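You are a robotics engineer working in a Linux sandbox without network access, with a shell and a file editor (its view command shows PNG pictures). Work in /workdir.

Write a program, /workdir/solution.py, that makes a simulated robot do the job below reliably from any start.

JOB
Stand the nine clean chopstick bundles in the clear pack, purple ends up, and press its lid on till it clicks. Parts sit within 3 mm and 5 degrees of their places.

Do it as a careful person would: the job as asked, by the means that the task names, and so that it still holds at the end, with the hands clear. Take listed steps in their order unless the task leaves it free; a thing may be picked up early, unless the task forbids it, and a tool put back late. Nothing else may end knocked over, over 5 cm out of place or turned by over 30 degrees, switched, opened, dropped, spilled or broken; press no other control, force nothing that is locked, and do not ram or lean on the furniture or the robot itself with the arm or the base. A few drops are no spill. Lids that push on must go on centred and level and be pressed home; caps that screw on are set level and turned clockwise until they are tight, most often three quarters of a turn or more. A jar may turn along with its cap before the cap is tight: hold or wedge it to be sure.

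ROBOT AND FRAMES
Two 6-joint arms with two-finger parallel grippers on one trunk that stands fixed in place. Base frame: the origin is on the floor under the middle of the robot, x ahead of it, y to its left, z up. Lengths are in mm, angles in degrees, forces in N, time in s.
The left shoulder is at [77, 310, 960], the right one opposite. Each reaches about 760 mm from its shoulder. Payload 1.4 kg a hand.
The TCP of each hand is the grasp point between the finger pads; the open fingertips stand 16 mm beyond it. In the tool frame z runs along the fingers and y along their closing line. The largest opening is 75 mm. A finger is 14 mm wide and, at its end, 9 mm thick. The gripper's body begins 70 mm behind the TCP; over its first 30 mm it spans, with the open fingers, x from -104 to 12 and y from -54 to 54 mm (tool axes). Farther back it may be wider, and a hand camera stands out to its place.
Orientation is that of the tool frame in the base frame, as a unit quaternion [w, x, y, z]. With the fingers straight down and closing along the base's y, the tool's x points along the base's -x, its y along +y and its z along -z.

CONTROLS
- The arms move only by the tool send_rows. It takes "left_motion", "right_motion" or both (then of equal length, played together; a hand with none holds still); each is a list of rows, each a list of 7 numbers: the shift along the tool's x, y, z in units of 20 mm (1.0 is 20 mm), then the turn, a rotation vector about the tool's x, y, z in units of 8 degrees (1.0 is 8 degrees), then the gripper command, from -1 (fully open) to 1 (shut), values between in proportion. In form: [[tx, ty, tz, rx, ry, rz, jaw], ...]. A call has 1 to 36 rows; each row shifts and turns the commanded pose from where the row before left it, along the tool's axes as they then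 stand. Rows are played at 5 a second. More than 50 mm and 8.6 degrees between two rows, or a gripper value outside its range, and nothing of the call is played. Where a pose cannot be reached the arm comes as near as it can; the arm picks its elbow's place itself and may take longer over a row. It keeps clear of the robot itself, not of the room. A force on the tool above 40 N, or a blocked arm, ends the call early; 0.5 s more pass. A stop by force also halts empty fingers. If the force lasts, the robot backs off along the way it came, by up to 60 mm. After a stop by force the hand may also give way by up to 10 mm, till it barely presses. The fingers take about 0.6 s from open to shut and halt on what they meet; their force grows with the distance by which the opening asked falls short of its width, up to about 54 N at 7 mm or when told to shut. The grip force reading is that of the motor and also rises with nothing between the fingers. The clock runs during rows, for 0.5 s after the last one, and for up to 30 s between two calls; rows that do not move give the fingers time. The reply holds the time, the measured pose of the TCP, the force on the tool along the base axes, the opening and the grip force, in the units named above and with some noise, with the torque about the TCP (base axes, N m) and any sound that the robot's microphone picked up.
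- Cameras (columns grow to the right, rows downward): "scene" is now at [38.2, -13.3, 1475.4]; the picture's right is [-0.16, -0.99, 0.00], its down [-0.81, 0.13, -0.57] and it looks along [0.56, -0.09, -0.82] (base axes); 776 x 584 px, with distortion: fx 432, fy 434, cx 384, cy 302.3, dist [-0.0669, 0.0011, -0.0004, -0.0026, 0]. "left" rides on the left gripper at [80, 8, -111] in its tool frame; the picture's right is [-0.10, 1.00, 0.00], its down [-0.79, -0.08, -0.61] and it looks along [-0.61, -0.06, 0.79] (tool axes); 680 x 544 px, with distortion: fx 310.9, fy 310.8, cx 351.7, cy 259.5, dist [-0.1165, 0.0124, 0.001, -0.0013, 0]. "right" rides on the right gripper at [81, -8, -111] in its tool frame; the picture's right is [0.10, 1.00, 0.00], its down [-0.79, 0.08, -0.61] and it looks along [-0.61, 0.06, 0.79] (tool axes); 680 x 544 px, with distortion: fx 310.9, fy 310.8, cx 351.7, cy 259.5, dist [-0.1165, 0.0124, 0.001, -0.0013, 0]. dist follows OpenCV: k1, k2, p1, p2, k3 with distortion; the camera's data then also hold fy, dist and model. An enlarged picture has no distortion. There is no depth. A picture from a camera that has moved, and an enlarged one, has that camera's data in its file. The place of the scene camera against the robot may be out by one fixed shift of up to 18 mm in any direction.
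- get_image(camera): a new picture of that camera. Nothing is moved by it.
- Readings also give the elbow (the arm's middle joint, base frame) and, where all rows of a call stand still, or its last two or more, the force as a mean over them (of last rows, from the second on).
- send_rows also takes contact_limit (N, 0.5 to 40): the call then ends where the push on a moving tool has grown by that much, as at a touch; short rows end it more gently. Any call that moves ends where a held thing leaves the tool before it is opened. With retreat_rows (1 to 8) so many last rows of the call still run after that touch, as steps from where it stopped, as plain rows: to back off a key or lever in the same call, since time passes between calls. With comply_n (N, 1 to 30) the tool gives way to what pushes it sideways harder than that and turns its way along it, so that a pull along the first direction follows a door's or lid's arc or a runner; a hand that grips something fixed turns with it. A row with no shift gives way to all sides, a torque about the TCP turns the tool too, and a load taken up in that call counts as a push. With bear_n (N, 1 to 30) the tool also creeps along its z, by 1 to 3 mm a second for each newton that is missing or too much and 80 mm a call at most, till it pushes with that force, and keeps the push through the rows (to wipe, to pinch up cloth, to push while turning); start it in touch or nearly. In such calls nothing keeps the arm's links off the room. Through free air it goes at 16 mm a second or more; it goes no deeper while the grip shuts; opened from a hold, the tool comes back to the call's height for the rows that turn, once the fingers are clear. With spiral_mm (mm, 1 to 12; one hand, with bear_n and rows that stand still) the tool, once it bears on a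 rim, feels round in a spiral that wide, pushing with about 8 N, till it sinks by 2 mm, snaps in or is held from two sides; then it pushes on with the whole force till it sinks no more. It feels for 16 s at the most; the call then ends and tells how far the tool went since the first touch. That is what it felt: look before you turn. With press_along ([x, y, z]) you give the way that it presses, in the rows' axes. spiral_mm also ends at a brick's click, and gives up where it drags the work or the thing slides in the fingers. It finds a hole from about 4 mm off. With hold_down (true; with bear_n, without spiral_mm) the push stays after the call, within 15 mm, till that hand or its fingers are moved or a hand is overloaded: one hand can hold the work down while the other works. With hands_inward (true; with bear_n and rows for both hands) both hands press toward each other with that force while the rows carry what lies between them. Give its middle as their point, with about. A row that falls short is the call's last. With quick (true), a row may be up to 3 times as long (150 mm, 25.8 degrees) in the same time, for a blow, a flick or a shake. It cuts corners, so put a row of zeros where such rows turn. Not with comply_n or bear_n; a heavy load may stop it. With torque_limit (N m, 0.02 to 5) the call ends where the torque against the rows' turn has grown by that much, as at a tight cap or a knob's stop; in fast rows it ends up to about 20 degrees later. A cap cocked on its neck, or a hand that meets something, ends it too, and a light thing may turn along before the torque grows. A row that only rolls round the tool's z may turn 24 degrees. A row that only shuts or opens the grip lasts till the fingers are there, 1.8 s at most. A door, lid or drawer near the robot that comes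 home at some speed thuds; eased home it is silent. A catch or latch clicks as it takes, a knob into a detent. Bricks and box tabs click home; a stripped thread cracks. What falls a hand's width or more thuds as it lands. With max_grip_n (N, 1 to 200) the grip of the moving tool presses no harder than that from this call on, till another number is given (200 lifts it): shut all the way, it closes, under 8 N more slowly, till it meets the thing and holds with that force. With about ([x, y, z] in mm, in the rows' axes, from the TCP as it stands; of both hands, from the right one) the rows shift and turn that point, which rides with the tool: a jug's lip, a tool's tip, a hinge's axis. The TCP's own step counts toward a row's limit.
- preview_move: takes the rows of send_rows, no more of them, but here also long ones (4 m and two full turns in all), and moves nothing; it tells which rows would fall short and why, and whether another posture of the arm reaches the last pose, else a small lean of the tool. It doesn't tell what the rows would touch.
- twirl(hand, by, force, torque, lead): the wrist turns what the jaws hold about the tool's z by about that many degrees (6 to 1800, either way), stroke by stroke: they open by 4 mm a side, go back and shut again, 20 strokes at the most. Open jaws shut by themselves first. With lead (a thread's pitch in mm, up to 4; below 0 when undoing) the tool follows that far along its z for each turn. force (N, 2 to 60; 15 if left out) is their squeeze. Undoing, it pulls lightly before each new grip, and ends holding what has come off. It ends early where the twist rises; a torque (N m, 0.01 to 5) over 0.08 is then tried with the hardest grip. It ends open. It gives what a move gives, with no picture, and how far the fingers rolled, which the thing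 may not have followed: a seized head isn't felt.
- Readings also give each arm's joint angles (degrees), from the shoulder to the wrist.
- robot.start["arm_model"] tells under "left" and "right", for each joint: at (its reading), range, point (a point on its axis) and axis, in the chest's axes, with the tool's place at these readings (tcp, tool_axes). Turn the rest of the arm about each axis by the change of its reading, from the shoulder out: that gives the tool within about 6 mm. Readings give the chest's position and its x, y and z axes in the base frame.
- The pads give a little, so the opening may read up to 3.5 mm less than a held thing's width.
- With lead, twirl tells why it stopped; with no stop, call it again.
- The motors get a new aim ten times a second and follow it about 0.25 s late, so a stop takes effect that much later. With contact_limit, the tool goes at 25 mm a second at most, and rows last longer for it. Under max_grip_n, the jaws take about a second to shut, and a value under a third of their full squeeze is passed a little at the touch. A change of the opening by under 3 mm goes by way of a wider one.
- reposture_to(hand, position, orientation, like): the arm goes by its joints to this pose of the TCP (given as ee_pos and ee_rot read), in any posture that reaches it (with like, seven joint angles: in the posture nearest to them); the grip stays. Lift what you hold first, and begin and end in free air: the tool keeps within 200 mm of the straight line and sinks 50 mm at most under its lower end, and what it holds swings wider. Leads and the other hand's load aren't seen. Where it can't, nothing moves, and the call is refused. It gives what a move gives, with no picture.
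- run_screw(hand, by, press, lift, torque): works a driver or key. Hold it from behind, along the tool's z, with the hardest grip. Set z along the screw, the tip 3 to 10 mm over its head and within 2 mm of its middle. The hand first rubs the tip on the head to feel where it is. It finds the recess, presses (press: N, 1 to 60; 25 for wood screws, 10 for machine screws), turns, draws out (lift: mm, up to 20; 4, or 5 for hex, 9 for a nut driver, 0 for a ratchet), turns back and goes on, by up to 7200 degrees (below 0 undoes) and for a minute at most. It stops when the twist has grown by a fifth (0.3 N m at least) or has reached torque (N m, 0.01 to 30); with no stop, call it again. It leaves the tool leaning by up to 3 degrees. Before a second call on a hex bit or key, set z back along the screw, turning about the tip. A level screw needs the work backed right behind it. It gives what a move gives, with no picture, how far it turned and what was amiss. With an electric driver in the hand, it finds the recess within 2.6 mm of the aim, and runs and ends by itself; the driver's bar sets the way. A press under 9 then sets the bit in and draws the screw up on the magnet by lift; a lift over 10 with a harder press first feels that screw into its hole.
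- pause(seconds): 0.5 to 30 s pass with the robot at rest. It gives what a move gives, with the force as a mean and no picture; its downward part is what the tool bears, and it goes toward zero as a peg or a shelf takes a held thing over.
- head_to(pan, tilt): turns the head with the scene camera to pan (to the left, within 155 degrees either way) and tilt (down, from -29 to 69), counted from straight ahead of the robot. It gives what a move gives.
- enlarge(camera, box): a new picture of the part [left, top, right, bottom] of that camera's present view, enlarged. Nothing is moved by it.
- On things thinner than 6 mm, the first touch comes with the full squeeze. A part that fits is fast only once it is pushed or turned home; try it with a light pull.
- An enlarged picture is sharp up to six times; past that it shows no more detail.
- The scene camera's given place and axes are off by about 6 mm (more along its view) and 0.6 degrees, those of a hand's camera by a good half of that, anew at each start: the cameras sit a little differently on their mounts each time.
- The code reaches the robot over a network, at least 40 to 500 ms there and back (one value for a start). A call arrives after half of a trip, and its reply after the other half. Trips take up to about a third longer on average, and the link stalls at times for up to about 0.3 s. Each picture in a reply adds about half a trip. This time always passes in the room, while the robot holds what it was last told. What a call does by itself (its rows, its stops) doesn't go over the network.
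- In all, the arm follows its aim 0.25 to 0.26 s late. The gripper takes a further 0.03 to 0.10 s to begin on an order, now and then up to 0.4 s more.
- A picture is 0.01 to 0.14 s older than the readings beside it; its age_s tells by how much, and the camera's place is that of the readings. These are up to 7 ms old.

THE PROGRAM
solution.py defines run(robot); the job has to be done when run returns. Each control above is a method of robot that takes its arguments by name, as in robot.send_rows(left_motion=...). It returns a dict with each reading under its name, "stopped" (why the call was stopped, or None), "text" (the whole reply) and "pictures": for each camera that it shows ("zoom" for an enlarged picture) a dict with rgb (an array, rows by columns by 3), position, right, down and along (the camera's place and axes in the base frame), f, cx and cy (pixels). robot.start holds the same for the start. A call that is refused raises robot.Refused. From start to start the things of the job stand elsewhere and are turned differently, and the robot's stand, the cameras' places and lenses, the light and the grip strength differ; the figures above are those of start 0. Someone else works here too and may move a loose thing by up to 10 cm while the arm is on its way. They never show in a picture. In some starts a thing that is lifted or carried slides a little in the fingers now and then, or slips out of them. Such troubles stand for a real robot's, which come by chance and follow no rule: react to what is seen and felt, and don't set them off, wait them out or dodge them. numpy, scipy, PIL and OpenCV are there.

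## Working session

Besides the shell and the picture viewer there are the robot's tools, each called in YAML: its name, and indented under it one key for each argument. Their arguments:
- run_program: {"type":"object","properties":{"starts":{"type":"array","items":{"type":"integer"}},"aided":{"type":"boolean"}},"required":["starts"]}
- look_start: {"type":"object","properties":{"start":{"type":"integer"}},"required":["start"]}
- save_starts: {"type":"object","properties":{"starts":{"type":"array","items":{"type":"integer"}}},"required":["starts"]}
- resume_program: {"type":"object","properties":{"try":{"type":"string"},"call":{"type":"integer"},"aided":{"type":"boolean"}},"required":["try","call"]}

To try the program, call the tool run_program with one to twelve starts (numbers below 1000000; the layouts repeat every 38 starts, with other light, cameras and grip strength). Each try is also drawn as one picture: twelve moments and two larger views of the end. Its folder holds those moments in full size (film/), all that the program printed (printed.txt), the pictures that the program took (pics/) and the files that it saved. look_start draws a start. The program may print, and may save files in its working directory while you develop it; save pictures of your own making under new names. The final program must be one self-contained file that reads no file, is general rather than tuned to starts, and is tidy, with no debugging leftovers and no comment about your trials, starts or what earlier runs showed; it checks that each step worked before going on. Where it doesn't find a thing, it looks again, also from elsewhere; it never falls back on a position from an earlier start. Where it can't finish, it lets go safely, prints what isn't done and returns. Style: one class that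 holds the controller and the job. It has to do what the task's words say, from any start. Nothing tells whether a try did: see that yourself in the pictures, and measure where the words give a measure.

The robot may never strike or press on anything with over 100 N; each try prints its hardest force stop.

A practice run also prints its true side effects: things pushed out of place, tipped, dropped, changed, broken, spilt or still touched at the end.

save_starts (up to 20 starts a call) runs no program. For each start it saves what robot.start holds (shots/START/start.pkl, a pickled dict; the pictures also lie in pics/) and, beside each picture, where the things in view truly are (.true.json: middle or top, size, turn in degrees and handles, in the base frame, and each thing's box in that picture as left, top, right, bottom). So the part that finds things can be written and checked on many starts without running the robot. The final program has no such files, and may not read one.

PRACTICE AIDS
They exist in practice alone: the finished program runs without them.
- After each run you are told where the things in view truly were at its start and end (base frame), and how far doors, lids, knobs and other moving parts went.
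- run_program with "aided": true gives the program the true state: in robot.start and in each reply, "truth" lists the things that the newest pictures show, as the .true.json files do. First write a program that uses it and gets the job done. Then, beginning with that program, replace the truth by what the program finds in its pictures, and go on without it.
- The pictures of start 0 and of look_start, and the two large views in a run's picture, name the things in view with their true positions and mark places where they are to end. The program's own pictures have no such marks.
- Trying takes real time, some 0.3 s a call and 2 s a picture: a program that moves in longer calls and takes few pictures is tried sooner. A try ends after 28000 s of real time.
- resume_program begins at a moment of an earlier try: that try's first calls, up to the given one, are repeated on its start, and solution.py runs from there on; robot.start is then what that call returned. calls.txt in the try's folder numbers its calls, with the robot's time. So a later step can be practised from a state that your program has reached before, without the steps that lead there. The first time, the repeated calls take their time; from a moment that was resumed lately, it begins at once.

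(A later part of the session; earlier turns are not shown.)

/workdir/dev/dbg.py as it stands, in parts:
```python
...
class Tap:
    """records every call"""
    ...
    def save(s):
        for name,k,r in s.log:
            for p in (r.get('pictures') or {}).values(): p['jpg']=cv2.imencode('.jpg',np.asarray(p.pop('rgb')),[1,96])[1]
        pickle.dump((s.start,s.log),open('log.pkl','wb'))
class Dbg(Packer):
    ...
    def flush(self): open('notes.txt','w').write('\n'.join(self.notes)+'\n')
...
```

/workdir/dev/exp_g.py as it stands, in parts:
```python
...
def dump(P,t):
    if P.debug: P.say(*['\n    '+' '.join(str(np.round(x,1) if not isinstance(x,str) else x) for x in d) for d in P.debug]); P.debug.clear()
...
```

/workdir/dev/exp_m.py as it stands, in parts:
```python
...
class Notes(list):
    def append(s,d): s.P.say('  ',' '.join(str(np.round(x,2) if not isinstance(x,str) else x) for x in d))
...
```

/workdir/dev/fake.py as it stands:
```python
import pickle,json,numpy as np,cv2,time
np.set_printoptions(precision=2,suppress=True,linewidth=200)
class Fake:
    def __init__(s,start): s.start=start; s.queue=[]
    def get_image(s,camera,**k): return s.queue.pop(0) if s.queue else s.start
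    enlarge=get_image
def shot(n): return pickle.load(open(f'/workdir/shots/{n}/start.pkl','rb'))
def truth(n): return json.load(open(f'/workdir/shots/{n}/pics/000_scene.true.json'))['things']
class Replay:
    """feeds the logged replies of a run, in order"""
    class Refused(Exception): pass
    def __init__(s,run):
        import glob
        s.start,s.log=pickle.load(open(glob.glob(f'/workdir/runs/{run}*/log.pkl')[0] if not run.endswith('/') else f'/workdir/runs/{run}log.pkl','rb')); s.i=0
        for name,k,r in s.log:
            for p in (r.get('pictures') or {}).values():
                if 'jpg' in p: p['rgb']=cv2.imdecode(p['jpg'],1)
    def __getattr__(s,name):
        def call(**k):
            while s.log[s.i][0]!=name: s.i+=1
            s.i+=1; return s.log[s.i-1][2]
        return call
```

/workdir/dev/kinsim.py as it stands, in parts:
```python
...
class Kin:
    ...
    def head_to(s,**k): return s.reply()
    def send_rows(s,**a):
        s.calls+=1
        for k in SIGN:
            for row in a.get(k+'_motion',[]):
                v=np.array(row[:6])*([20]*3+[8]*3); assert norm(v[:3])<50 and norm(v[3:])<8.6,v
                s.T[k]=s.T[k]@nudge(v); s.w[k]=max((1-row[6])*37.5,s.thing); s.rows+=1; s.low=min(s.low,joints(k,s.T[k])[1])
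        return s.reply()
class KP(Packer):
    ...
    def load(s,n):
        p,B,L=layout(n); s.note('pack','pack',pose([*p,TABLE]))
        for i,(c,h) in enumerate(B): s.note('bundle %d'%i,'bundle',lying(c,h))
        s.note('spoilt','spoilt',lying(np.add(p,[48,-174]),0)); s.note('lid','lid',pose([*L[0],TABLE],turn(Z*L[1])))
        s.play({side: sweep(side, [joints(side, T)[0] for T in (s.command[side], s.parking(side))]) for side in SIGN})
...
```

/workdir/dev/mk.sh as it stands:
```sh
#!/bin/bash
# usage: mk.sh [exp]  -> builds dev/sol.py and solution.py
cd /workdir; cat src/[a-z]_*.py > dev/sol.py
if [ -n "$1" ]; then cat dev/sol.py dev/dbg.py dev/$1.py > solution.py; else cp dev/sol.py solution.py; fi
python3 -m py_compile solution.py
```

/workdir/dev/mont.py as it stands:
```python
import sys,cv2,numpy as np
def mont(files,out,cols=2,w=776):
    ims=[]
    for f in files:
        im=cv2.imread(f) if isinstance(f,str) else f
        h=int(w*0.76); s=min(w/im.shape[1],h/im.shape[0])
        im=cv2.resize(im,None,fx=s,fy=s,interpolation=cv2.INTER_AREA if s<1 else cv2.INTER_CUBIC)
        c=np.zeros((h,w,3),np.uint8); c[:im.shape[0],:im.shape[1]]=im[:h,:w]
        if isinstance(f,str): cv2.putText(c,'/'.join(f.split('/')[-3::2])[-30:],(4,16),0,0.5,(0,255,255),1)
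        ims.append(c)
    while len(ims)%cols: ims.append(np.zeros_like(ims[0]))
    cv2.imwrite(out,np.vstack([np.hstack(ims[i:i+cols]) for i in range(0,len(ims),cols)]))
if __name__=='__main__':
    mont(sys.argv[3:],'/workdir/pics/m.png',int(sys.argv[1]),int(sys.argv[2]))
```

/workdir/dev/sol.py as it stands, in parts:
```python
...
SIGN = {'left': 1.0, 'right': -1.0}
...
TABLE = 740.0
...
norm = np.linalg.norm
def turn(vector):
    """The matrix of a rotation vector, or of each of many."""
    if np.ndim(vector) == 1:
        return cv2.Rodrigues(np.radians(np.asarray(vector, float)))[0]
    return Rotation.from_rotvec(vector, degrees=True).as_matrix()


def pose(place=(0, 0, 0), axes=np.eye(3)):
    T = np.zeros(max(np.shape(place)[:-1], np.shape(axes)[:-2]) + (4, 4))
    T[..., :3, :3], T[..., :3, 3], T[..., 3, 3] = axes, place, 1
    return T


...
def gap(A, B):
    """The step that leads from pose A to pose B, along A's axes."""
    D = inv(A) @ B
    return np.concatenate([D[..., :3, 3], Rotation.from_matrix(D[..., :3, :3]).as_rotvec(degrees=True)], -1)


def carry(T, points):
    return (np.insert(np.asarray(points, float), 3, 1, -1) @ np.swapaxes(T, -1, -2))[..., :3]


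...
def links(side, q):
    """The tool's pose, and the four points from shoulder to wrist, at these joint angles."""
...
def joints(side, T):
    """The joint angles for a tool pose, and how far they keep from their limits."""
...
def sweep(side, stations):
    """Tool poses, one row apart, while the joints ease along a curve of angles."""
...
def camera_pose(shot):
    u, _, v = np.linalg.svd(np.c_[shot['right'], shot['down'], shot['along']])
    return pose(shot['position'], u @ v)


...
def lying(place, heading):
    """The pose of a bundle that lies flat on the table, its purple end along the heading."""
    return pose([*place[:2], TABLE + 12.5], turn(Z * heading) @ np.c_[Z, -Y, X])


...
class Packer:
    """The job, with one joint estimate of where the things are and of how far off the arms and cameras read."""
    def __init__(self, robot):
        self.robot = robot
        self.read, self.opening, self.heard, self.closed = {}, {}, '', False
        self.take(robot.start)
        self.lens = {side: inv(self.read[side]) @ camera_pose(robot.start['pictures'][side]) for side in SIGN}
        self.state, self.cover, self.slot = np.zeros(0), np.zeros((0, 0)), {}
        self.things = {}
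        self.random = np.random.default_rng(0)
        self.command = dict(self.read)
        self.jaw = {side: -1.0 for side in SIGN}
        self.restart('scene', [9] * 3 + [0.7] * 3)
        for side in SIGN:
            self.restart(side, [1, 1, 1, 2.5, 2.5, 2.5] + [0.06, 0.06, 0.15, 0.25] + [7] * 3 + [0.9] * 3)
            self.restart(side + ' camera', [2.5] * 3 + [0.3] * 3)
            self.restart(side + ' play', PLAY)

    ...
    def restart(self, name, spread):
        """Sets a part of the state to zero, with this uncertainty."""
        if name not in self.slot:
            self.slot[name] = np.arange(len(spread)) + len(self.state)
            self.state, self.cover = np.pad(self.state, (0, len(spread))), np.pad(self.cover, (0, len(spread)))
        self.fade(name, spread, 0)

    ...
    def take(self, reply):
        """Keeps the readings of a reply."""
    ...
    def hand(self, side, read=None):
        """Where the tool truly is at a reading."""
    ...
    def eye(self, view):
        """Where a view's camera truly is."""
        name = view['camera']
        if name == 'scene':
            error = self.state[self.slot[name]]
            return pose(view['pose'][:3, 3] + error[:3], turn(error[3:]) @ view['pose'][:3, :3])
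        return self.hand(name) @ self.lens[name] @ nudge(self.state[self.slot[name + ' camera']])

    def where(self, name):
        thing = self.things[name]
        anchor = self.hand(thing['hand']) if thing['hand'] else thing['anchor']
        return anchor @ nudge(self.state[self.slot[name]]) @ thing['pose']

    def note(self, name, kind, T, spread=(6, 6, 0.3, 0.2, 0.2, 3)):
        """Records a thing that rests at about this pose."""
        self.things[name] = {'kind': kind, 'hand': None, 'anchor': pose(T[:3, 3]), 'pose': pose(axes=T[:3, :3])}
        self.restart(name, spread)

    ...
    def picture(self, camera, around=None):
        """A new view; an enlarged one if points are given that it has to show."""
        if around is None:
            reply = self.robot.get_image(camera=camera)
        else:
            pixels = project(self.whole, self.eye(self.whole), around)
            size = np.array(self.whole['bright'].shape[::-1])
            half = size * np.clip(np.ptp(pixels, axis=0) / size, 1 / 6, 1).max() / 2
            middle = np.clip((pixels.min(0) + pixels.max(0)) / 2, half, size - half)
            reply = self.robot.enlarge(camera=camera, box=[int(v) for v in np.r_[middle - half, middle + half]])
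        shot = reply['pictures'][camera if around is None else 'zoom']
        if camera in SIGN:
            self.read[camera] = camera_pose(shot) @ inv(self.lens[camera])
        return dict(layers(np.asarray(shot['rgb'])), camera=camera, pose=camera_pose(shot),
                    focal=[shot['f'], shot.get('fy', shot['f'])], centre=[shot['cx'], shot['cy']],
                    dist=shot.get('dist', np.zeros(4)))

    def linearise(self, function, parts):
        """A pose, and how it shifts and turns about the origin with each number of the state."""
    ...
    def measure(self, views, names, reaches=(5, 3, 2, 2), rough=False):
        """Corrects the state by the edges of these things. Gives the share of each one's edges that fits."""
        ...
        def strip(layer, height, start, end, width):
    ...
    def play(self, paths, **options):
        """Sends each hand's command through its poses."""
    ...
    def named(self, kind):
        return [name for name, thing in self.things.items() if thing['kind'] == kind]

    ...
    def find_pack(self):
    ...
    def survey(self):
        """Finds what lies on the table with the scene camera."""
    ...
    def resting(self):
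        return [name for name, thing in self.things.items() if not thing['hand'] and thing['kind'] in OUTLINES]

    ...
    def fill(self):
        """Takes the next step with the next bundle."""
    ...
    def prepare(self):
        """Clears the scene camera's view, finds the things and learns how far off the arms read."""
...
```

```bash
cd /workdir/dev; export OMP_NUM_THREADS=1 OPENBLAS_NUM_THREADS=1; time python3 m2.py 023_start77 023_start88 | cut -c1-200; python3 - <<'E'
from fake import *
from sol import *
rp=Replay('022_start39/')
pics=[(i,r['pictures']['right']) for i,(n,k,r) in enumerate(rp.log,1) if n=='get_image']
ref=pics[1][1]; sift=cv2.SIFT_create(); k0,d0=sift.detectAndCompute(ref['rgb'],None)
for i,p in pics:
    k,d=sift.detectAndCompute(p['rgb'],None); m=[a for a,b in cv2.BFMatcher().knnMatch(d0,d,k=2) if a.distance<.6*b.distance]
    s=np.array([np.subtract(k[a.trainIdx].pt,k0[a.queryIdx].pt) for a in m if k0[a.queryIdx].pt[1]<200 and abs(k0[a.queryIdx].pt[0]-350)<200])
    g=gap(camera_pose(ref),camera_pose(p))
    print(i,'%.1f'%rp.log[i-1][2].get('time',0),np.median(s,0).round(1) if len(s) else None,'read turn',g[3:].round(1),g[:3].round(0),p.get('age_s'))
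E
```

```text
023_start77
  11 l [-48  20  81  61  11 -32] dip  71 [ 0.4 -0.1] fit 0.8/23 dq [-1.2  0.2 -0.1 -0.2  2.4  0.1] ddip -0.1 dpos [-0.3 -1.7 -0.1]
  13 l [-30  13  94  53 -18  36] dip  70 [0.5 0.1] fit 0.9/16 dq [-1.3 -0.5  0.2 -0.4  2.5  0.2] ddip -0.7 dpos [-0.4 -1.3  1.4]
  32 l [-46  20  82  62   8 -31] dip  72 [ 0.4 -0.1] fit 0.9/22 dq [-1.2  0.1 -0.  -0.2  2.3  0.2] ddip -0.1 dpos [-0.3 -1.5  0.1]
  34 l [-30  13  93  54 -18  36] dip  70 [0.5 0.1] fit 0.9/15 dq [-1.3 -0.4  0.  -0.2  2.5  0.3] ddip -0.6 dpos [ 0.  -1.1  1.7]
  53 l [-46  20  82  61   8 -31] dip  72 [ 0.4 -0.1] fit 0.8/22 dq [-1.2  0.1 -0.  -0.2  2.4  0.1] ddip -0.1 dpos [-0.5 -1.8  0. ]
  55 l [-30  13  94  53 -18  36] dip  70 [0.5 0.1] fit 0.9/15 dq [-1.2 -0.4  0.1 -0.2  2.4  0.4] ddip -0.6 dpos [ 0.2 -0.8  1.5]
  74 l [-46  19  82  61   8 -31] dip  71 [ 0.4 -0.1] fit 0.9/23 dq [-1.1  0.  -0.  -0.2  2.3  0.2] ddip -0.2 dpos [-0.3 -1.4  0.3]
  76 l [-30  13  93  54 -18  36] dip  70 [0.5 0.1] fit 0.9/15 dq [-1.2 -0.5  0.1 -0.3  2.4  0.3] ddip -0.6 dpos [ 0.  -0.9  1.4]
  95 l [-46  20  82  61   9 -31] dip  72 [ 0.4 -0.1] fit 0.8/22 dq [-1.2  0.1 -0.  -0.2  2.3  0.2] ddip -0.2 dpos [-0.3 -1.6  0. ]
  97 l [-30  13  93  54 -18  36] dip  70 [0.5 0.1] fit 0.9/15 dq [-1.2 -0.5  0.2 -0.4  2.5  0.3] ddip -0.7 dpos [ 0.1 -1.   1.3]
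  105 l [-33  35  68  35 -20  17] dip  47 [1.  0.1] fit 0.7/5 dq [-0.7 -0.1  0.2 -0.   2.2  1.1] ddip 0.0 dpos [ 0.6 -0.  -1.4]
  107 l [-46  26  83  27   6 -10] dip  45 [ 1. -0.] fit 0.9/7 dq [-0.9 -0.3  0.7 -0.4  2.1  1.2] ddip 0.0 dpos [-1.7  0.7 -0.8]
  109 l [-32  69  48 -24 -52   0] dip   2 [1.3 0. ] fit 0.6/1 dq [ 0.3 -0.8  1.4  1.9  1.   0.2] ddip 2.5 dpos [ 1.6  5.1 -7.2]
  124 l [-46  18  83  62   9 -31] dip  72 [ 0.4 -0.1] fit 0.8/22 dq [-1.2 -0.2  0.3 -0.4  2.4  0.2] ddip -0.3 dpos [-0.4 -0.9  0.1]
  126 l [-30  12  94  54 -18  35] dip  70 [0.5 0.1] fit 0.8/15 dq [-1.3 -0.5  0.2 -0.3  2.5  0.2] ddip -0.7 dpos [-0.1 -1.1  1.5]
  16 r [ -2   7  95  67   3 -16] dip  79 [ 0.2 -0. ] fit 0.8/17 dq [-0.8 -6.7  6.1 -6.5  0.9 -1.6] ddip -7.1 dpos [-0.5 -3.2  7.1]
  18 r [-20  18  88  82  25 -89] dip  97 [-0.2 -0.2] fit 0.9/12 dq [-2.6 -4.8  4.9 -5.4  1.  -4.3] ddip -5.3 dpos [  0.9 -12.8   3.8]
  21 r [30 62 47 58 -8 22] dip  77 [0.3 0.1] fit 0.5/10 dq [ 1.1 -5.   8.2 -7.2  0.5 -0.2] ddip -4.0 dpos [-2.7 11.4  6.9]
  37 r [  0  14  88  75   2 -14] dip  86 [ 0. -0.] fit 0.8/19 dq [-0.7 -6.8  7.  -7.3  0.9 -1.6] ddip -7.1 dpos [-0.1 -2.5  3.2]
  39 r [-19  18  88  82  25 -89] dip  97 [-0.2 -0.2] fit 0.8/13 dq [-2.6 -5.1  5.3 -5.6  1.1 -4.2] ddip -5.4 dpos [  0.5 -12.2   3.8]
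  42 r [30 62 48 58 -7 21] dip  77 [0.3 0. ] fit 0.5/10 dq [ 0.8 -3.6  5.2 -4.7  0.6 -0.2] ddip -3.1 dpos [-0.9  9.6  8.2]
  58 r [  1  14  88  75   2 -13] dip  86 [ 0. -0.] fit 0.9/19 dq [-0.7 -6.9  7.1 -7.4  0.9 -1.6] ddip -7.2 dpos [-0.2 -2.4  3.2]
  60 r [-19  18  88  81  25 -88] dip  96 [-0.2 -0.2] fit 0.8/13 dq [-2.6 -5.2  5.4 -5.6  1.1 -4.2] ddip -5.4 dpos [  0.2 -12.2   3.9]
  63 r [30 62 47 59 -7 21] dip  77 [0.3 0. ] fit 0.5/10 dq [ 0.8 -2.9  3.8 -3.6  0.6 -0.3] ddip -2.7 dpos [-0.4  9.6  8.2]
  79 r [  0  14  88  74   3 -14] dip  86 [ 0. -0.] fit 0.9/19 dq [-0.8 -6.8  7.  -7.3  0.9 -1.6] ddip -7.2 dpos [-0.1 -2.6  3.4]
  81 r [-19  18  88  82  24 -88] dip  97 [-0.2 -0.2] fit 0.8/13 dq [-2.7 -4.7  4.9 -5.3  1.2 -4.5] ddip -5.1 dpos [  1.  -13.    3.6]
  84 r [30 62 47 58 -7 21] dip  77 [0.3 0. ] fit 0.5/10 dq [ 1.  -3.7  5.8 -5.5  0.7 -0.4] ddip -3.4 dpos [-1.5 12.   7. ]
  100 r [  0  14  88  75   2 -13] dip  86 [ 0. -0.] fit 0.9/19 dq [-0.7 -6.9  7.  -7.3  0.9 -1.4] ddip -7.2 dpos [-0.2 -2.   3.5]
  102 r [-19  18  88  81  25 -88] dip  96 [-0.2 -0.2] fit 0.8/13 dq [-2.6 -5.   5.1 -5.4  1.1 -4.2] ddip -5.3 dpos [  0.4 -12.4   4.2]
  129 r [  1  14  88  75   2 -14] dip  86 [ 0. -0.] fit 0.8/19 dq [-0.6 -6.7  6.9 -7.3  0.8 -1.5] ddip -7.1 dpos [ 0.1 -2.   3.4]
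  131 r [-19  18  87  82  25 -88] dip  96 [-0.2 -0.2] fit 0.5/13 dq [-1.4 -2.2  0.7 -2.5 -0.1 -4. ] ddip -4.0 dpos [  7.5 -11.7   7.8]
3 0.0 [ 20.  -53.7] read turn [0.7 0.2 0.2] [ 0.  0. -3.] 0.049
5 0.0 [0. 0.] read turn [ 0. -0.  0.] [0. 0. 0.] 0.046
8 0.0 [ 1.4 -0.7] read turn [-0.4 -0.3 -0.2] [-0. -2.  2.] 0.043
11 0.0 [1.2 1.4] read turn [-0.  -0.2 -0.3] [ 0. -1.  0.] 0.023
14 0.0 [-3.3 11.8] read turn [-3.7 -1.5 -1.2] [-1.  3. -7.] 0.024
17 0.0 [  6.4 -10.5] read turn [-0.5 -0.4 -0.7] [ 1.  2. -6.] 0.037
20 0.0 [ 7.2 -7.7] read turn [-0.7 -0.5 -0.6] [-1.  3. -4.] 0.034
23 0.0 [ 2.1 -2.1] read turn [-0.3 -0.4 -0.2] [-1. -0. -2.] 0.044
26 0.0 [ 6.6 -1.1] read turn [-0.3 -0.7 -0.7] [-1.  0. -0.] 0.018
29 0.0 [ 3.6 -0.7] read turn [-0.3 -0.8 -0.2] [ 1. -0. -1.] 0.024
32 0.0 [ 4.4 -2.2] read turn [-0.3 -0.2 -0.8] [-2.  1. -2.] 0.034
35 0.0 [ 2.7 -1.4] read turn [-0.3 -0.4 -0.6] [ 0. -0.  0.] 0.039
38 0.0 [ 5.4 -4.1] read turn [-0.3 -0.4 -0.6] [-1.  1. -1.] 0.023
40 0.0 [ 15.3 -38.9] read turn [-4.4 -1.8 -1.7] [-6.  3. 13.] 0.037
42 0.0 [ 35.3 -66.7] read turn [-8.8 -3.3 -3.1] [-10.   6.  27.] 0.047
44 0.0 [ 74.5 -75. ] read turn [-13.2  -4.7  -4.1] [-14.  12.  39.] 0.027
46 0.0 [ 10.7 -46.5] read turn [-18.1  -6.4  -5.5] [-19.  17.  53.] 0.048
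48 0.0 [ 80.5 -84.1] read turn [-14.4  -5.1  -4.3] [-14.  12.  42.] 0.019
50 0.0 [ 20.9 -94.7] read turn [-9.8 -3.5 -3. ] [-8.  8. 29.] 0.043
52 0.0 [ 15.3 -47.5] read turn [-5.5 -2.  -1.6] [-4.  2. 16.] 0.046
54 0.0 [ 0.4 -5.7] read turn [-0.7 -0.5 -0.3] [ 1. -1.  1.] 0.026
real	3m5.348s
user	5m37.265s
sys	0m5.111s
```

```bash
cd /workdir; cat > dev/exp_n.py <<'E'

def run(robot):
    t=Tap(robot); P=Dbg(t); side='right'; P.jaw[side]=0.
    def go(q): P.play({side:sweep(side,[joints(side,P.command[side])[0],np.array(q,float)])})
    try:
        P.picture(side)
        for s in (0.5,1,3): P.take(t.pause(seconds=s)); P.picture(side)
        for q in ([30,50,52,65,-8,22],[30,40,65,62,-8,22],[30,30,78,59,-8,22],[30,20,90,57,-8,22],[30,40,65,62,-8,22],[30,58,47,62,-8,22],[30,58,47,42,-8,22],[30,58,47,75,-8,22]):
            go(q); P.picture(side); P.take(t.pause(seconds=2)); P.picture(side)
    except Trouble as e: print('TROUBLE',e)
    finally: P.flush(); t.save()
E
dev/mk.sh exp_n
```

```text
(no output)
```

resume_program:
  try: "023_start77"
  call: 20
  aided: true

```text
start 77: the program crashed; ended at 71 s after 0 calls; force stops 0; side effects: none; picture: runs/024_start77/film.png
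truly, at the start (base frame, mm): chopstick bundle middle [514.0, -39.0, 752.0], turned -81.0 degrees; chopstick bundle middle [435.0, 22.0, 752.0], turned -91.0 degrees; chopstick bundle middle [412.0, 87.0, 752.0], turned -91.0 degrees; chopstick bundle middle [453.0, 136.0, 752.0], turned -91.0 degrees; chopstick bundle middle [424.0, 192.0, 752.0], turned -89.0 degrees; chopstick bundle middle [420.0, -269.0, 752.0], turned -87.0 degrees; chopstick bundle middle [444.0, -379.0, 752.0], turned -89.0 degrees; chopstick bundle middle [449.0, -439.0, 752.0], turned -91.0 degrees; chopstick bundle middle [467.0, -511.0, 752.0], turned -96.0 degrees; clear lid middle [575.0, -170.0, 822.0], turned 98.0 degrees; clear pack middle [385.0, -150.0, 818.0], turned -90.0 degrees; spoilt bundle middle [433.0, -324.0, 752.0], turned -89.0 degrees; scrap tray middle [335.0, 445.0, 752.0], turned -90.0 degrees; thumb nut middle [460.0, 325.0, 747.0], turned -90.0 degrees; thumb nut middle [460.0, 375.0, 747.0], turned -90.0 degrees; cover clip middle [520.0, 325.0, 749.0], turned -90.0 degrees
truly, at the end (base frame, mm): chopstick bundle middle [514.0, -39.0, 752.0], turned -81.0 degrees; chopstick bundle middle [435.0, 22.0, 752.0], turned -91.0 degrees; chopstick bundle middle [412.0, 87.0, 752.0], turned -91.0 degrees; chopstick bundle middle [453.0, 136.0, 752.0], turned -91.0 degrees; chopstick bundle middle [424.0, 192.0, 752.0], turned -89.0 degrees; chopstick bundle middle [420.0, -269.0, 752.0], turned -87.0 degrees; chopstick bundle middle [444.0, -379.0, 752.0], turned -89.0 degrees; chopstick bundle middle [449.0, -439.0, 752.0], turned -91.0 degrees; chopstick bundle middle [467.0, -511.0, 752.0], turned -96.0 degrees; clear lid middle [575.0, -170.0, 822.0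], turned 98.0 degrees; clear pack middle [385.0, -150.0, 818.0], turned -90.0 degrees; scrap tray middle [335.0, 445.0, 752.0], turned -90.0 degrees; leaflet middle [801.0, -47.0, 873.0], turned -84.0 degrees; spoilt bundle middle [433.0, -324.0, 752.0], turned -89.0 degrees; element cover middle [420.0, 500.0, 747.0], turned -90.0 degrees; thumb nut middle [460.0, 375.0, 747.0], turned -90.0 degrees
Traceback (most recent call last):
  File "solution.py", line 1300, in run
    t=Tap(robot); P=Dbg(t); side='right'; P.jaw[side]=0.
                    ~~~^^^
  File "solution.py", line 368, in __init__
    self.lens = {side: inv(self.read[side]) @ camera_pose(robot.start['pictures'][side]) for side in SIGN}
                                                          ~~~~~~~~~~~~~~~~~~~~~~~^^^^^^
KeyError: 'left'
```

```bash
cd /workdir; python3 - <<'E'
s=open('dev/exp_n.py').read()
s=s.replace("t=Tap(robot); P=Dbg(t);","t=Tap(robot); t.start=pickle.load(open('/workdir/runs/023_start77/log.pkl','rb'))[0]; P=Dbg(t); P.take(robot.start); P.command=dict(P.read);")
open('dev/exp_n.py','w').write(s)
E
dev/mk.sh exp_n
```

```text
(no output)
```

resume_program:
  try: "023_start77"
  call: 20
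  aided: true

```text
start 77: the program ran to its end; ended at 123 s after 39 calls; force stops 0; side effects: none; picture: runs/025_start77/film.png
truly, at the start (base frame, mm): chopstick bundle middle [514.0, -39.0, 752.0], turned -81.0 degrees; chopstick bundle middle [435.0, 22.0, 752.0], turned -91.0 degrees; chopstick bundle middle [412.0, 87.0, 752.0], turned -91.0 degrees; chopstick bundle middle [453.0, 136.0, 752.0], turned -91.0 degrees; chopstick bundle middle [424.0, 192.0, 752.0], turned -89.0 degrees; chopstick bundle middle [420.0, -269.0, 752.0], turned -87.0 degrees; chopstick bundle middle [444.0, -379.0, 752.0], turned -89.0 degrees; chopstick bundle middle [449.0, -439.0, 752.0], turned -91.0 degrees; chopstick bundle middle [467.0, -511.0, 752.0], turned -96.0 degrees; clear lid middle [575.0, -170.0, 822.0], turned 98.0 degrees; clear pack middle [385.0, -150.0, 818.0], turned -90.0 degrees; spoilt bundle middle [433.0, -324.0, 752.0], turned -89.0 degrees; scrap tray middle [335.0, 445.0, 752.0], turned -90.0 degrees; thumb nut middle [460.0, 325.0, 747.0], turned -90.0 degrees; thumb nut middle [460.0, 375.0, 747.0], turned -90.0 degrees; cover clip middle [520.0, 325.0, 749.0], turned -90.0 degrees
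truly, at the end (base frame, mm): chopstick bundle middle [514.0, -39.0, 752.0], turned -81.0 degrees; chopstick bundle middle [435.0, 22.0, 752.0], turned -91.0 degrees; chopstick bundle middle [412.0, 87.0, 752.0], turned -91.0 degrees; chopstick bundle middle [453.0, 136.0, 752.0], turned -91.0 degrees; chopstick bundle middle [424.0, 192.0, 752.0], turned -89.0 degrees; chopstick bundle middle [420.0, -269.0, 752.0], turned -87.0 degrees; chopstick bundle middle [444.0, -379.0, 752.0], turned -89.0 degrees; chopstick bundle middle [449.0, -439.0, 752.0], turned -91.0 degrees; chopstick bundle middle [467.0, -511.0, 752.0], turned -96.0 degrees; clear lid middle [575.0, -170.0, 822.0], turned 98.0 degrees; clear pack middle [385.0, -150.0, 818.0], turned -90.0 degrees; spoilt bundle middle [433.0, -324.0, 752.0], turned -89.0 degrees; scrap tray middle [335.0, 445.0, 752.0], turned -90.0 degrees; element cover middle [420.0, 500.0, 747.0], turned -90.0 degrees; leaflet middle [801.0, -47.0, 873.0], turned -84.0 degrees; thumb nut middle [460.0, 375.0, 747.0], turned -90.0 degrees
```

```bash
cd /workdir/dev; export OMP_NUM_THREADS=1 OPENBLAS_NUM_THREADS=1; cat > m5.py <<'E'
# free camera fits against the truth for every hand picture of a run; needs the run with the survey as 2nd arg
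from fake import *
import sys
from sol import *
base=Replay(sys.argv[2]+'/'); P=Packer(base); P.debug=[]
P.take(base.send_rows()); P.take(base.head_to()); P.find_pack(); P.survey(); seen=[P.where(n) for n in P.named('bundle')]
rp=Replay(sys.argv[1]+'/'); P.robot=rp; np.set_printoptions(precision=1); last=None
for i,(n,k,r) in enumerate(rp.log,1):
    if n in('send_rows','pause'): P.take(r)
    if not(n=='get_image' and k['camera'] in SIGN): continue
    side=k['camera']; rp.i=i-1; v=P.picture(side); P.things={}
    for j,t in enumerate(r['truth']):
        c=np.array(t['centre'])
        if t['name']=='chopstick bundle' and c[2]<754:
            T=min(seen,key=lambda T:norm((T[:3,3]-c)*[.3,1,1])); h=t['yaw']+90
            if np.cos(np.radians(h))*T[0,2]<0: h+=180
            P.note('b%d'%j,'bundle',lying(c,h),(.3,.3,.3,.1,.1,.3))
        elif t['name']=='clear lid' and c[2]<824: P.note('lid','lid',pose([*c[:2],TABLE],turn(Z*t['yaw'])),(.3,.3,.3,.1,.1,.3))
        elif t['name']=='clear pack' : P.note('pack','pack',pose([*c[:2],TABLE]),(.3,.3,.3,.1,.1,.3))
    names=P.resting(); best=None; s=P.slot[side+' play']
    for trial in range(3):
        P.state[:]=0; P.cover=np.diag(np.full(len(P.state),.01))
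        if last is not None: P.state[s]=last
        J=np.array([gap(links(side,q0:=joints(side,P.read[side])[0])[0],links(side,q0+e*.1)[0])*10 for e in np.eye(6)]).T
        P.cover[np.ix_(s,s)]=(J@np.diag(np.square([1,1,1.5,3.5,3,3]))@J.T+np.diag(np.square([5,5,5,.3,.3,.3])))*(1 if last is None else .4)
        sh=P.measure([v],names,(8,5,3,2,2),rough=True)
        f=[x for d in sh.values() for x in d.values()]
        if f and(best is None or np.sum(f)>best[0]): best=(np.sum(f),np.mean(f),len(f),P.hand(side),P.state[s].copy())
    last=best[4]; q=joints(side,P.read[side])[0]; H=best[3]
    print(i,q.round(1),'fit %.1f/%d'%best[1:3],'err',gap(P.read[side],H),'wrist',carry(H,[-44,0,-166])-carry(P.read[side],[-44,0,-166]),flush=True)
E
python3 m5.py 025_start77 023_start77
```

```text
1 [30.3 62.6 48.2 57.5 -7.6 21.6] fit 0.5/10 err [-2.  11.7 -7.8 -1.8 -2.6 -0.8] wrist [-8.6  6.4  7.6]
3 [30.3 62.6 48.2 57.6 -7.6 21.5] fit 0.6/9 err [-0.5 11.6 -8.1 -1.9 -3.3 -0.8] wrist [-11.9   5.3   7.5]
5 [30.3 62.6 48.2 57.6 -7.6 21.5] fit 0.6/9 err [ 0.7 11.3 -8.2 -2.1 -3.8 -0.7] wrist [-14.7   4.2   7.3]
7 [30.3 62.6 48.2 57.6 -7.6 21.5] fit 0.7/9 err [ 1.8 11.  -7.9 -2.3 -4.5 -0.8] wrist [-17.6   2.7   6.7]
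9 [29.9 51.6 51.7 64.7 -7.5 21.7] fit 0.8/15 err [ 3.3 11.1 -8.6 -2.8 -5.8 -0.6] wrist [-22.7   0.7   6.6]
11 [29.9 51.6 51.7 64.7 -7.5 21.7] fit 0.8/15 err [ 4.  11.3 -8.4 -2.8 -6.  -0.6] wrist [-24.1   0.6   6.2]
13 [29.8 41.3 64.6 61.8 -7.4 21.6] fit 0.8/18 err [ 3.7 12.3 -8.6 -2.8 -6.4 -0.3] wrist [-25.2   1.5   6.3]
15 [29.8 41.3 64.7 61.8 -7.4 21.6] fit 0.8/18 err [ 3.6 12.2 -8.6 -2.8 -6.4 -0.3] wrist [-25.2   1.3   6.3]
17 [29.6 31.3 77.4 59.1 -7.4 21.5] fit 0.8/19 err [ 2.9 12.4 -9.3 -2.7 -6.4 -0.2] wrist [-24.7   1.8   7.1]
19 [29.6 31.3 77.4 59.1 -7.4 21.5] fit 0.8/19 err [ 2.9 12.3 -9.3 -2.7 -6.4 -0.2] wrist [-24.6   1.7   7.2]
21 [29.5 21.  89.6 57.1 -7.4 21.3] fit 0.9/23 err [ 2.1 12.3 -9.7 -2.8 -6.5 -0.2] wrist [-24.    1.6   7.7]
23 [29.5 21.  89.7 57.1 -7.4 21.3] fit 0.9/23 err [ 2.1 12.3 -9.6 -2.8 -6.4 -0.2] wrist [-24.    1.6   7.7]
25 [29.7 39.9 65.2 62.  -7.4 21.6] fit 0.8/18 err [ 4.1 12.1 -9.5 -2.8 -6.5 -0.2] wrist [-26.    1.1   6.7]
27 [29.7 39.9 65.2 62.  -7.4 21.6] fit 0.8/18 err [ 4.  11.8 -9.2 -2.8 -6.5 -0.2] wrist [-25.8   0.7   6.4]
29 [29.9 57.6 46.9 62.7 -7.5 21.8] fit 0.8/13 err [ 6.3 10.2 -8.8 -3.  -6.2 -0.3] wrist [-27.   -1.4   5.6]
31 [29.9 57.6 46.9 62.7 -7.5 21.8] fit 0.8/13 err [ 5.9 10.5 -9.3 -2.8 -6.1 -0.6] wrist [-26.3  -0.5   6.3]
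33 [29.9 57.8 47.8 41.7 -7.3 22. ] fit 0.9/10 err [  2.3  11.1 -18.1  -2.6  -6.1  -0.1] wrist [-28.9  -1.1   7.5]
35 [29.9 57.8 47.8 41.7 -7.3 22. ] fit 0.9/10 err [  2.1  11.5 -18.3  -2.4  -6.   -0.1] wrist [-28.7  -0.1   8. ]
37 [30.  58.3 46.7 74.9 -7.9 21.8] fit 0.9/14 err [ 7.3 10.2 -2.1 -2.7 -6.5  0.1] wrist [-26.7  -0.8   4.1]
39 [30.  58.3 46.7 74.9 -7.8 21.8] fit 0.8/14 err [ 7.3 10.1 -1.9 -2.8 -6.6  0. ] wrist [-26.8  -1.3   4. ]
```

```bash
cd /workdir/dev; python3 - <<'E'
from fake import *
from sol import *
rp=Replay('025_start77/'); r0=Replay('023_start77/')
pics=[(i,r['pictures']['right']) for i,(n,k,r) in enumerate(rp.log,1) if n=='get_image'][:4]+[(100+i,r0.log[i-1][2]['pictures']['right']) for i in (21,42,63,84)]
ref=pics[3][1]; sift=cv2.SIFT_create(); k0,d0=sift.detectAndCompute(ref['rgb'],None)
for i,p in pics:
    k,d=sift.detectAndCompute(p['rgb'],None); m=[a for a,b in cv2.BFMatcher().knnMatch(d0,d,k=2) if a.distance<.6*b.distance]
    s=np.array([np.subtract(k[a.trainIdx].pt,k0[a.queryIdx].pt) for a in m if k0[a.queryIdx].pt[0]>520 and k0[a.queryIdx].pt[1]>250])
    g=gap(camera_pose(ref),camera_pose(p))
    print(i,np.median(s,0).round(1) if len(s) else None,len(s),'read turn',g[3:].round(1),g[:3].round(0),p.get('age_s'))
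E
```

```text
1 [-0.4 -0.3] 143 read turn [-0.  0. -0.] [ 0.  0. -0.] 0.027
3 [-0.3 -0.2] 150 read turn [-0.  0. -0.] [ 0.  0. -0.] 0.03
5 [-0.2 -0.1] 163 read turn [-0.  0. -0.] [0. 0. 0.] 0.038
7 [0. 0.] 294 read turn [ 0. -0. -0.] [0. 0. 0.] 0.026
121 [-2.6 -9.1] 132 read turn [-0.7  0.2  0.2] [ 1.  5. -2.] 0.045
142 [  3.4 -14.6] 137 read turn [-0.6  0.4  0.7] [-4.  8. -3.] 0.036
163 [ 0.4 -9.2] 144 read turn [-0.1  0.8  0.3] [-5.  7. -3.] 0.045
184 [ -9.5 -13.3] 132 read turn [-0.8  1.1  0.2] [-1.  7. -3.] 0.041
```

```bash
cd /workdir/dev; export OMP_NUM_THREADS=1; cat > m6.py <<'E'
from fake import *
import sys
from sol import *
np.set_printoptions(precision=2)
rp=Replay(sys.argv[1]+'/'); P=Packer(rp); P.debug=[]
m0=P.measure
def m(views,names,*a,**k):
    side=views[0]['camera']
    if side in SIGN:
        e0=gap(P.read[side],P.hand(side)); T,S=P.linearise(lambda:P.hand(side),[side,side+' play']); sd=np.degrees(np.sqrt(np.diag(S@P.cover@S.T))[3:])
    r=m0(views,names,*a,**k)
    if side in SIGN:
        print(rp.i,side,joints(side,P.read[side])[0].round(),'pred',e0,'sd',sd,'\n    post',gap(P.read[side],P.hand(side)),'\n    state',P.state[P.slot[side]],P.state[P.slot[side+' camera']],'\n   ','|'.join(n[-2:].strip()+':'+''.join('%d'%min(9,v*10) for k,v in sorted(r[n].items())) for n in names))
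    return r
P.measure=m
P.prepare()
try: P.fill()
except Trouble as e: print(e)
print(P.state[P.slot['scene']], P.where('pack')[:3,3])
E
python3 m6.py 023_start77
```

```text
11 left [-48.  20.  81.  61.  11. -32.] pred [ 3.23  0.93  3.67 -0.4   0.76  0.17] sd [2.97 2.8  2.8 ] 
    post [-0.41 -7.68  1.27 -1.51 -1.51  1.23] 
    state [-0.55 -0.03 -0.21 -0.84  1.98  0.2  -0.   -0.   -0.   -0.   -1.76 -4.75  0.93  0.31 -0.39 -0.45] [-0.64  0.14 -0.08 -0.02  0.01  0.04] 
    ck:9|0:899|1:799|2:99|3:99|4:279|5:899|6:4|8:9|9:3|id:781
13 left [-30.  13.  94.  53. -18.  36.] pred [-4.77 -2.17  3.65 -1.83  1.19  1.39] sd [0.46 0.59 0.49] 
    post [-4.86 -3.75  2.06 -1.94  0.83  1.64] 
    state [-0.3  -0.35 -0.13 -0.76  1.25  0.61 -0.   -0.   -0.   -0.01 -3.51 -5.83 -0.11  0.64 -0.74 -0.25] [-0.36  0.88  1.76  0.01  0.09  0.1 ] 
    ck:8|0:899|1:999|2:99|3:5|4:999|5:|6:|8:|9:|id:894
16 right [ -2.   7.  95.  67.   3. -16.] pred [ 2.24  0.43  2.77 -0.19  0.7   0.04] sd [2.66 3.05 2.84] 
    post [-1.07 -8.38 -7.09  1.48 -7.13 -1.12] 
    state [ -0.38  -1.58  -0.16  -4.75   0.51  -1.4   -0.03  -0.    -0.    -0.   -15.87  -4.05  -7.95   0.27  -1.24  -0.3 ] [ 0.3  -1.99 -1.16 -0.13 -0.01 -0.05] 
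    ck:9|0:9|1:|2:|3:799|4:69|5:|6:99|8:99|9:899|id:550
18 right [-20.  18.  88.  82.  25. -89.] pred [ 8.94 -6.59 -9.9   6.76 -1.1  -3.83] sd [0.46 0.61 0.52] 
    post [11.44 -6.89 -9.92  6.77 -1.01 -3.91] 
    state [ -0.46  -1.48  -0.18  -4.99   0.14  -1.63  -0.03  -0.    -0.01   0.01 -17.13  -3.84  -7.14   0.62  -1.13  -0.37] [ 1.91 -1.22 -0.54 -0.11  0.1  -0.02] 
    ck:9|0:|1:|2:|3:299|4:|5:|6:999|8:|9:798|id:77
21 right [30. 62. 47. 58. -8. 22.] pred [-13.39  -0.26 -14.74  -2.47  -6.71   0.11] sd [0.51 0.43 0.45] 
    post [ -9.34   1.92 -12.98  -2.55  -6.59   0.09] 
    state [ -0.26  -1.16  -0.32  -5.27   0.23  -1.27  -0.02  -0.    -0.    -0.01 -19.65  -5.8   -5.82   0.52  -1.13  -0.22] [ 1.73 -0.92 -0.11 -0.1   0.   -0.09] 
    ck:|0:05|1:009|2:|3:|4:10|5:0|6:|8:|9:|id:020
a bundle is not where it was
[ 5.24  3.27 -1.62 -0.03  0.2   0.05] [ 386.25 -155.83  740.07]
```

```bash
cd /workdir/dev; export OMP_NUM_THREADS=1 OPENBLAS_NUM_THREADS=1; cat > m7.py <<'E'
# arm parameters against the truth, wide priors
from fake import *
import sys,copy,glob
from sol import *
from multiprocessing import Pool
WIDE=[2,2,2,4,4,4]+[0.1,0.1,0.2,0.4]+[20]*3+[2]*3
def go(run):
    rp=Replay(run+'/'); P=Packer(rp); P.debug=[]
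    P.take(rp.send_rows()); P.take(rp.head_to()); P.find_pack(); P.survey()
    seen=[P.where(n) for n in P.named('bundle')]; fits={s:[] for s in SIGN}
    for s in SIGN: P.restart(s,WIDE)
    for i,(n,k,r) in enumerate(rp.log,1):
        if n=='send_rows': P.take(r)
        if not(n=='get_image' and k['camera'] in SIGN): continue
        side=k['camera']
        if P.opening[side]<30: continue
        q=joints(side,P.read[side])[0]
        if any(norm(q-f[0])<12 for f in fits[side]): continue
        rp.i=i-1; v=P.picture(side); P.things={}
        for j,t in enumerate(r['truth']):
            c=np.array(t['centre'])
            if t['name']=='chopstick bundle' and c[2]<754:
                T=min(seen,key=lambda T:norm((T[:3,3]-c)*[.3,1,1])); h=t['yaw']+90
                if norm(T[:3,3]-c)>30: continue
                if np.cos(np.radians(h))*T[0,2]<0: h+=180
                P.note('b%d'%j,'bundle',lying(c,h),(.3,.3,.3,.1,.1,.3))
            elif t['name']=='chopstick bundle' and c[2]>860 and t['tilt']<10: P.note('b%d'%j,'standing',pose(c))
            elif t['name']=='clear lid' and 820<c[2]<824: P.note('lid','lid',pose([*c[:2],TABLE],turn(Z*t['yaw'])),(.3,.3,.3,.1,.1,.3))
            elif t['name']=='clear pack' : P.note('pack','pack',pose([*c[:2],TABLE]),(.3,.3,.3,.1,.1,.3))
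        names=P.resting()
        if not names: continue
        P.restart(side+' play',[.6]*3+[.15]*3); s0,c0=P.state.copy(),P.cover.copy(); best=None
        for trial in range(1 if len(fits[side])>3 else 3):
            P.state,P.cover=s0.copy(),c0.copy()
            sh=P.measure([v],names,(8,5,3,2,2),rough=True); f=[x for d in sh.values() for x in d.values()]
            if f and(best is None or np.sum(f)>best[0]): best=(np.sum(f),np.mean(f),len(f),P.state.copy(),P.cover.copy())
        if best and best[1]>0.68 and best[2]>=3: P.state,P.cover=best[3:]; fits[side].append((q,best[1],best[2]))
        else: P.state,P.cover=s0,c0
    out={s:(P.state[P.slot[s]],P.cover[np.ix_(P.slot[s],P.slot[s])],fits[s]) for s in SIGN}
    np.set_printoptions(precision=1)
    for s in SIGN: print(run,s[0],len(fits[s]),out[s][0][:6],out[s][0][10:],flush=True)
    return out
if __name__=='__main__':
    runs=[f.split('/')[2] for f in sorted(glob.glob('../runs/02[13]_*/log.pkl'))]
    pickle.dump(dict(zip(runs,Pool(2).map(go,runs,1))),open('m7.pkl','wb'))
E
timeout 570 python3 m7.py
```

```text
021_start43 l 8 [ 0.5  0.6 -0.8 -1.1 -2.9  5.8] [-7.1 -1.  -1.2 -0.1 -1.2  0.5]
021_start43 r 8 [ 0.  -0.1  0.6  4.5  0.2  3.3] [21.1 -4.  -2.4 -0.1 -0.7  0.2]
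021_start39 l 6 [-0.1  0.9 -0.  -1.2  1.1  1.2] [-3.6 -0.2  1.7 -0.1 -1.6 -0.3]
021_start39 r 7 [-0.  -0.4 -0.1 -6.8  0.5 -0.8] [-27.5  -2.    4.9   0.3  -0.5  -0. ]
021_start49 l 7 [ 0.2  0.8 -0.6  1.1 -0.5 -2.3] [ 2.   0.9 -2.5 -0.1 -1.3  0.1]
021_start49 r 6 [ 0.  -0.   0.4 -0.7 -0.6  0.7] [-1.6  0.8 -2.8 -0.1 -1.3  0. ]
021_start46 l 9 [ 0.   0.3 -0.7  0.4  0.   0.2] [-0.9 -1.2  0.7 -0.  -0.8  0.1]
021_start46 r 8 [ 0.4 -1.1  0.6 -3.5 -3.9  0.8] [-11.1   6.    1.5   0.2  -0.4   0.3]
021_start53 l 3 [-0.3 -0.5 -0.   4.1  3.3 -1.7] [16.3 -4.5 -4.2  0.1 -0.5 -0.3]
021_start53 r 4 [ 0.1 -0.4  0.2  0.2  0.4  0.7] [ 3.5 -4.5  1.8  0.  -1.   0. ]
021_start57 l 8 [ 0.3  0.3 -0.1  0.4 -2.   3.2] [ 1.2  0.3 -0.3  0.  -1.1  0.4]
021_start57 r 6 [-0.1  0.5 -0.3  1.6  0.2 -1.1] [ 4.9  2.2 -4.5 -0.2 -1.  -0. ]
021_start62 l 7 [ 0.1  0.   0.1 -1.7 -0.1 -0.9] [-6.9 -0.   1.1  0.3 -1.1 -0. ]
021_start62 r 6 [-0.1 -0.6  0.3  2.8 -0.2 -1.6] [13.2  4.5 -6.4 -0.4 -0.6 -0. ]
021_start66 l 6 [-0.   0.5 -0.7  0.6  1.3 -1.6] [-1.6 -0.6 -4.8 -0.3 -1.4 -0. ]
021_start66 r 9 [ 0.1  0.4  0.   0.4 -1.2  1. ] [ 0.2  4.3 -7.7 -0.  -1.3 -0. ]
023_start107 l 5 [-0.2 -0.4 -0.5 -0.9  1.3  1.1] [-6.6 -1.5 -2.6  0.1 -0.6 -0.3]
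023_start107 r 7 [ 0.  -0.  -0.5 -1.7 -1.3  2.2] [-9.5  0.9 -1.   0.  -0.6  0.1]
023_start77 l 4 [-0.  -0.6  0.8 -1.7  1.1  1.1] [-4.7 -3.7  5.   0.8 -0.7  0. ]
023_start77 r 4 [ 0.5 -0.1  1.1 -7.7  0.7  0. ] [-28.2 -10.7   4.1  -0.1  -1.4   0.5]
```

```bash
cd /workdir/dev; export OMP_NUM_THREADS=1 OPENBLAS_NUM_THREADS=1; ls -la m7.pkl; nohup python3 m7.py > /tmp/m7.txt 2>&1 &
cd /workdir/dev; cat > dropview.py <<'E'
import pickle,cv2,sys,numpy as np
from mont import mont
ims=[]
for a in sys.argv[3:]:
    r,k,v=a.split(':'); d=pickle.load(open(f'/workdir/runs/023_start{r}/drops.pkl','rb'))[int(k)][int(v)]
    im=cv2.imdecode(d['jpg'],1)[...,::-1].copy()
    if int(v)==0: im=im[130:480,130:600].copy()
    cv2.putText(im,a,(4,16),0,0.6,(0,255,255),2); ims.append(im)
mont(ims,'/workdir/pics/m.png',int(sys.argv[1]),int(sys.argv[2]))
E
python3 dropview.py 4 480 77:4:0 79:0:0 80:4:0 84:0:0 84:1:0 84:2:0 84:3:0 88:0:0 89:0:0 89:4:0 99:0:0 107:0:0
```

```text
ls: cannot access 'm7.pkl': No such file or directory
```

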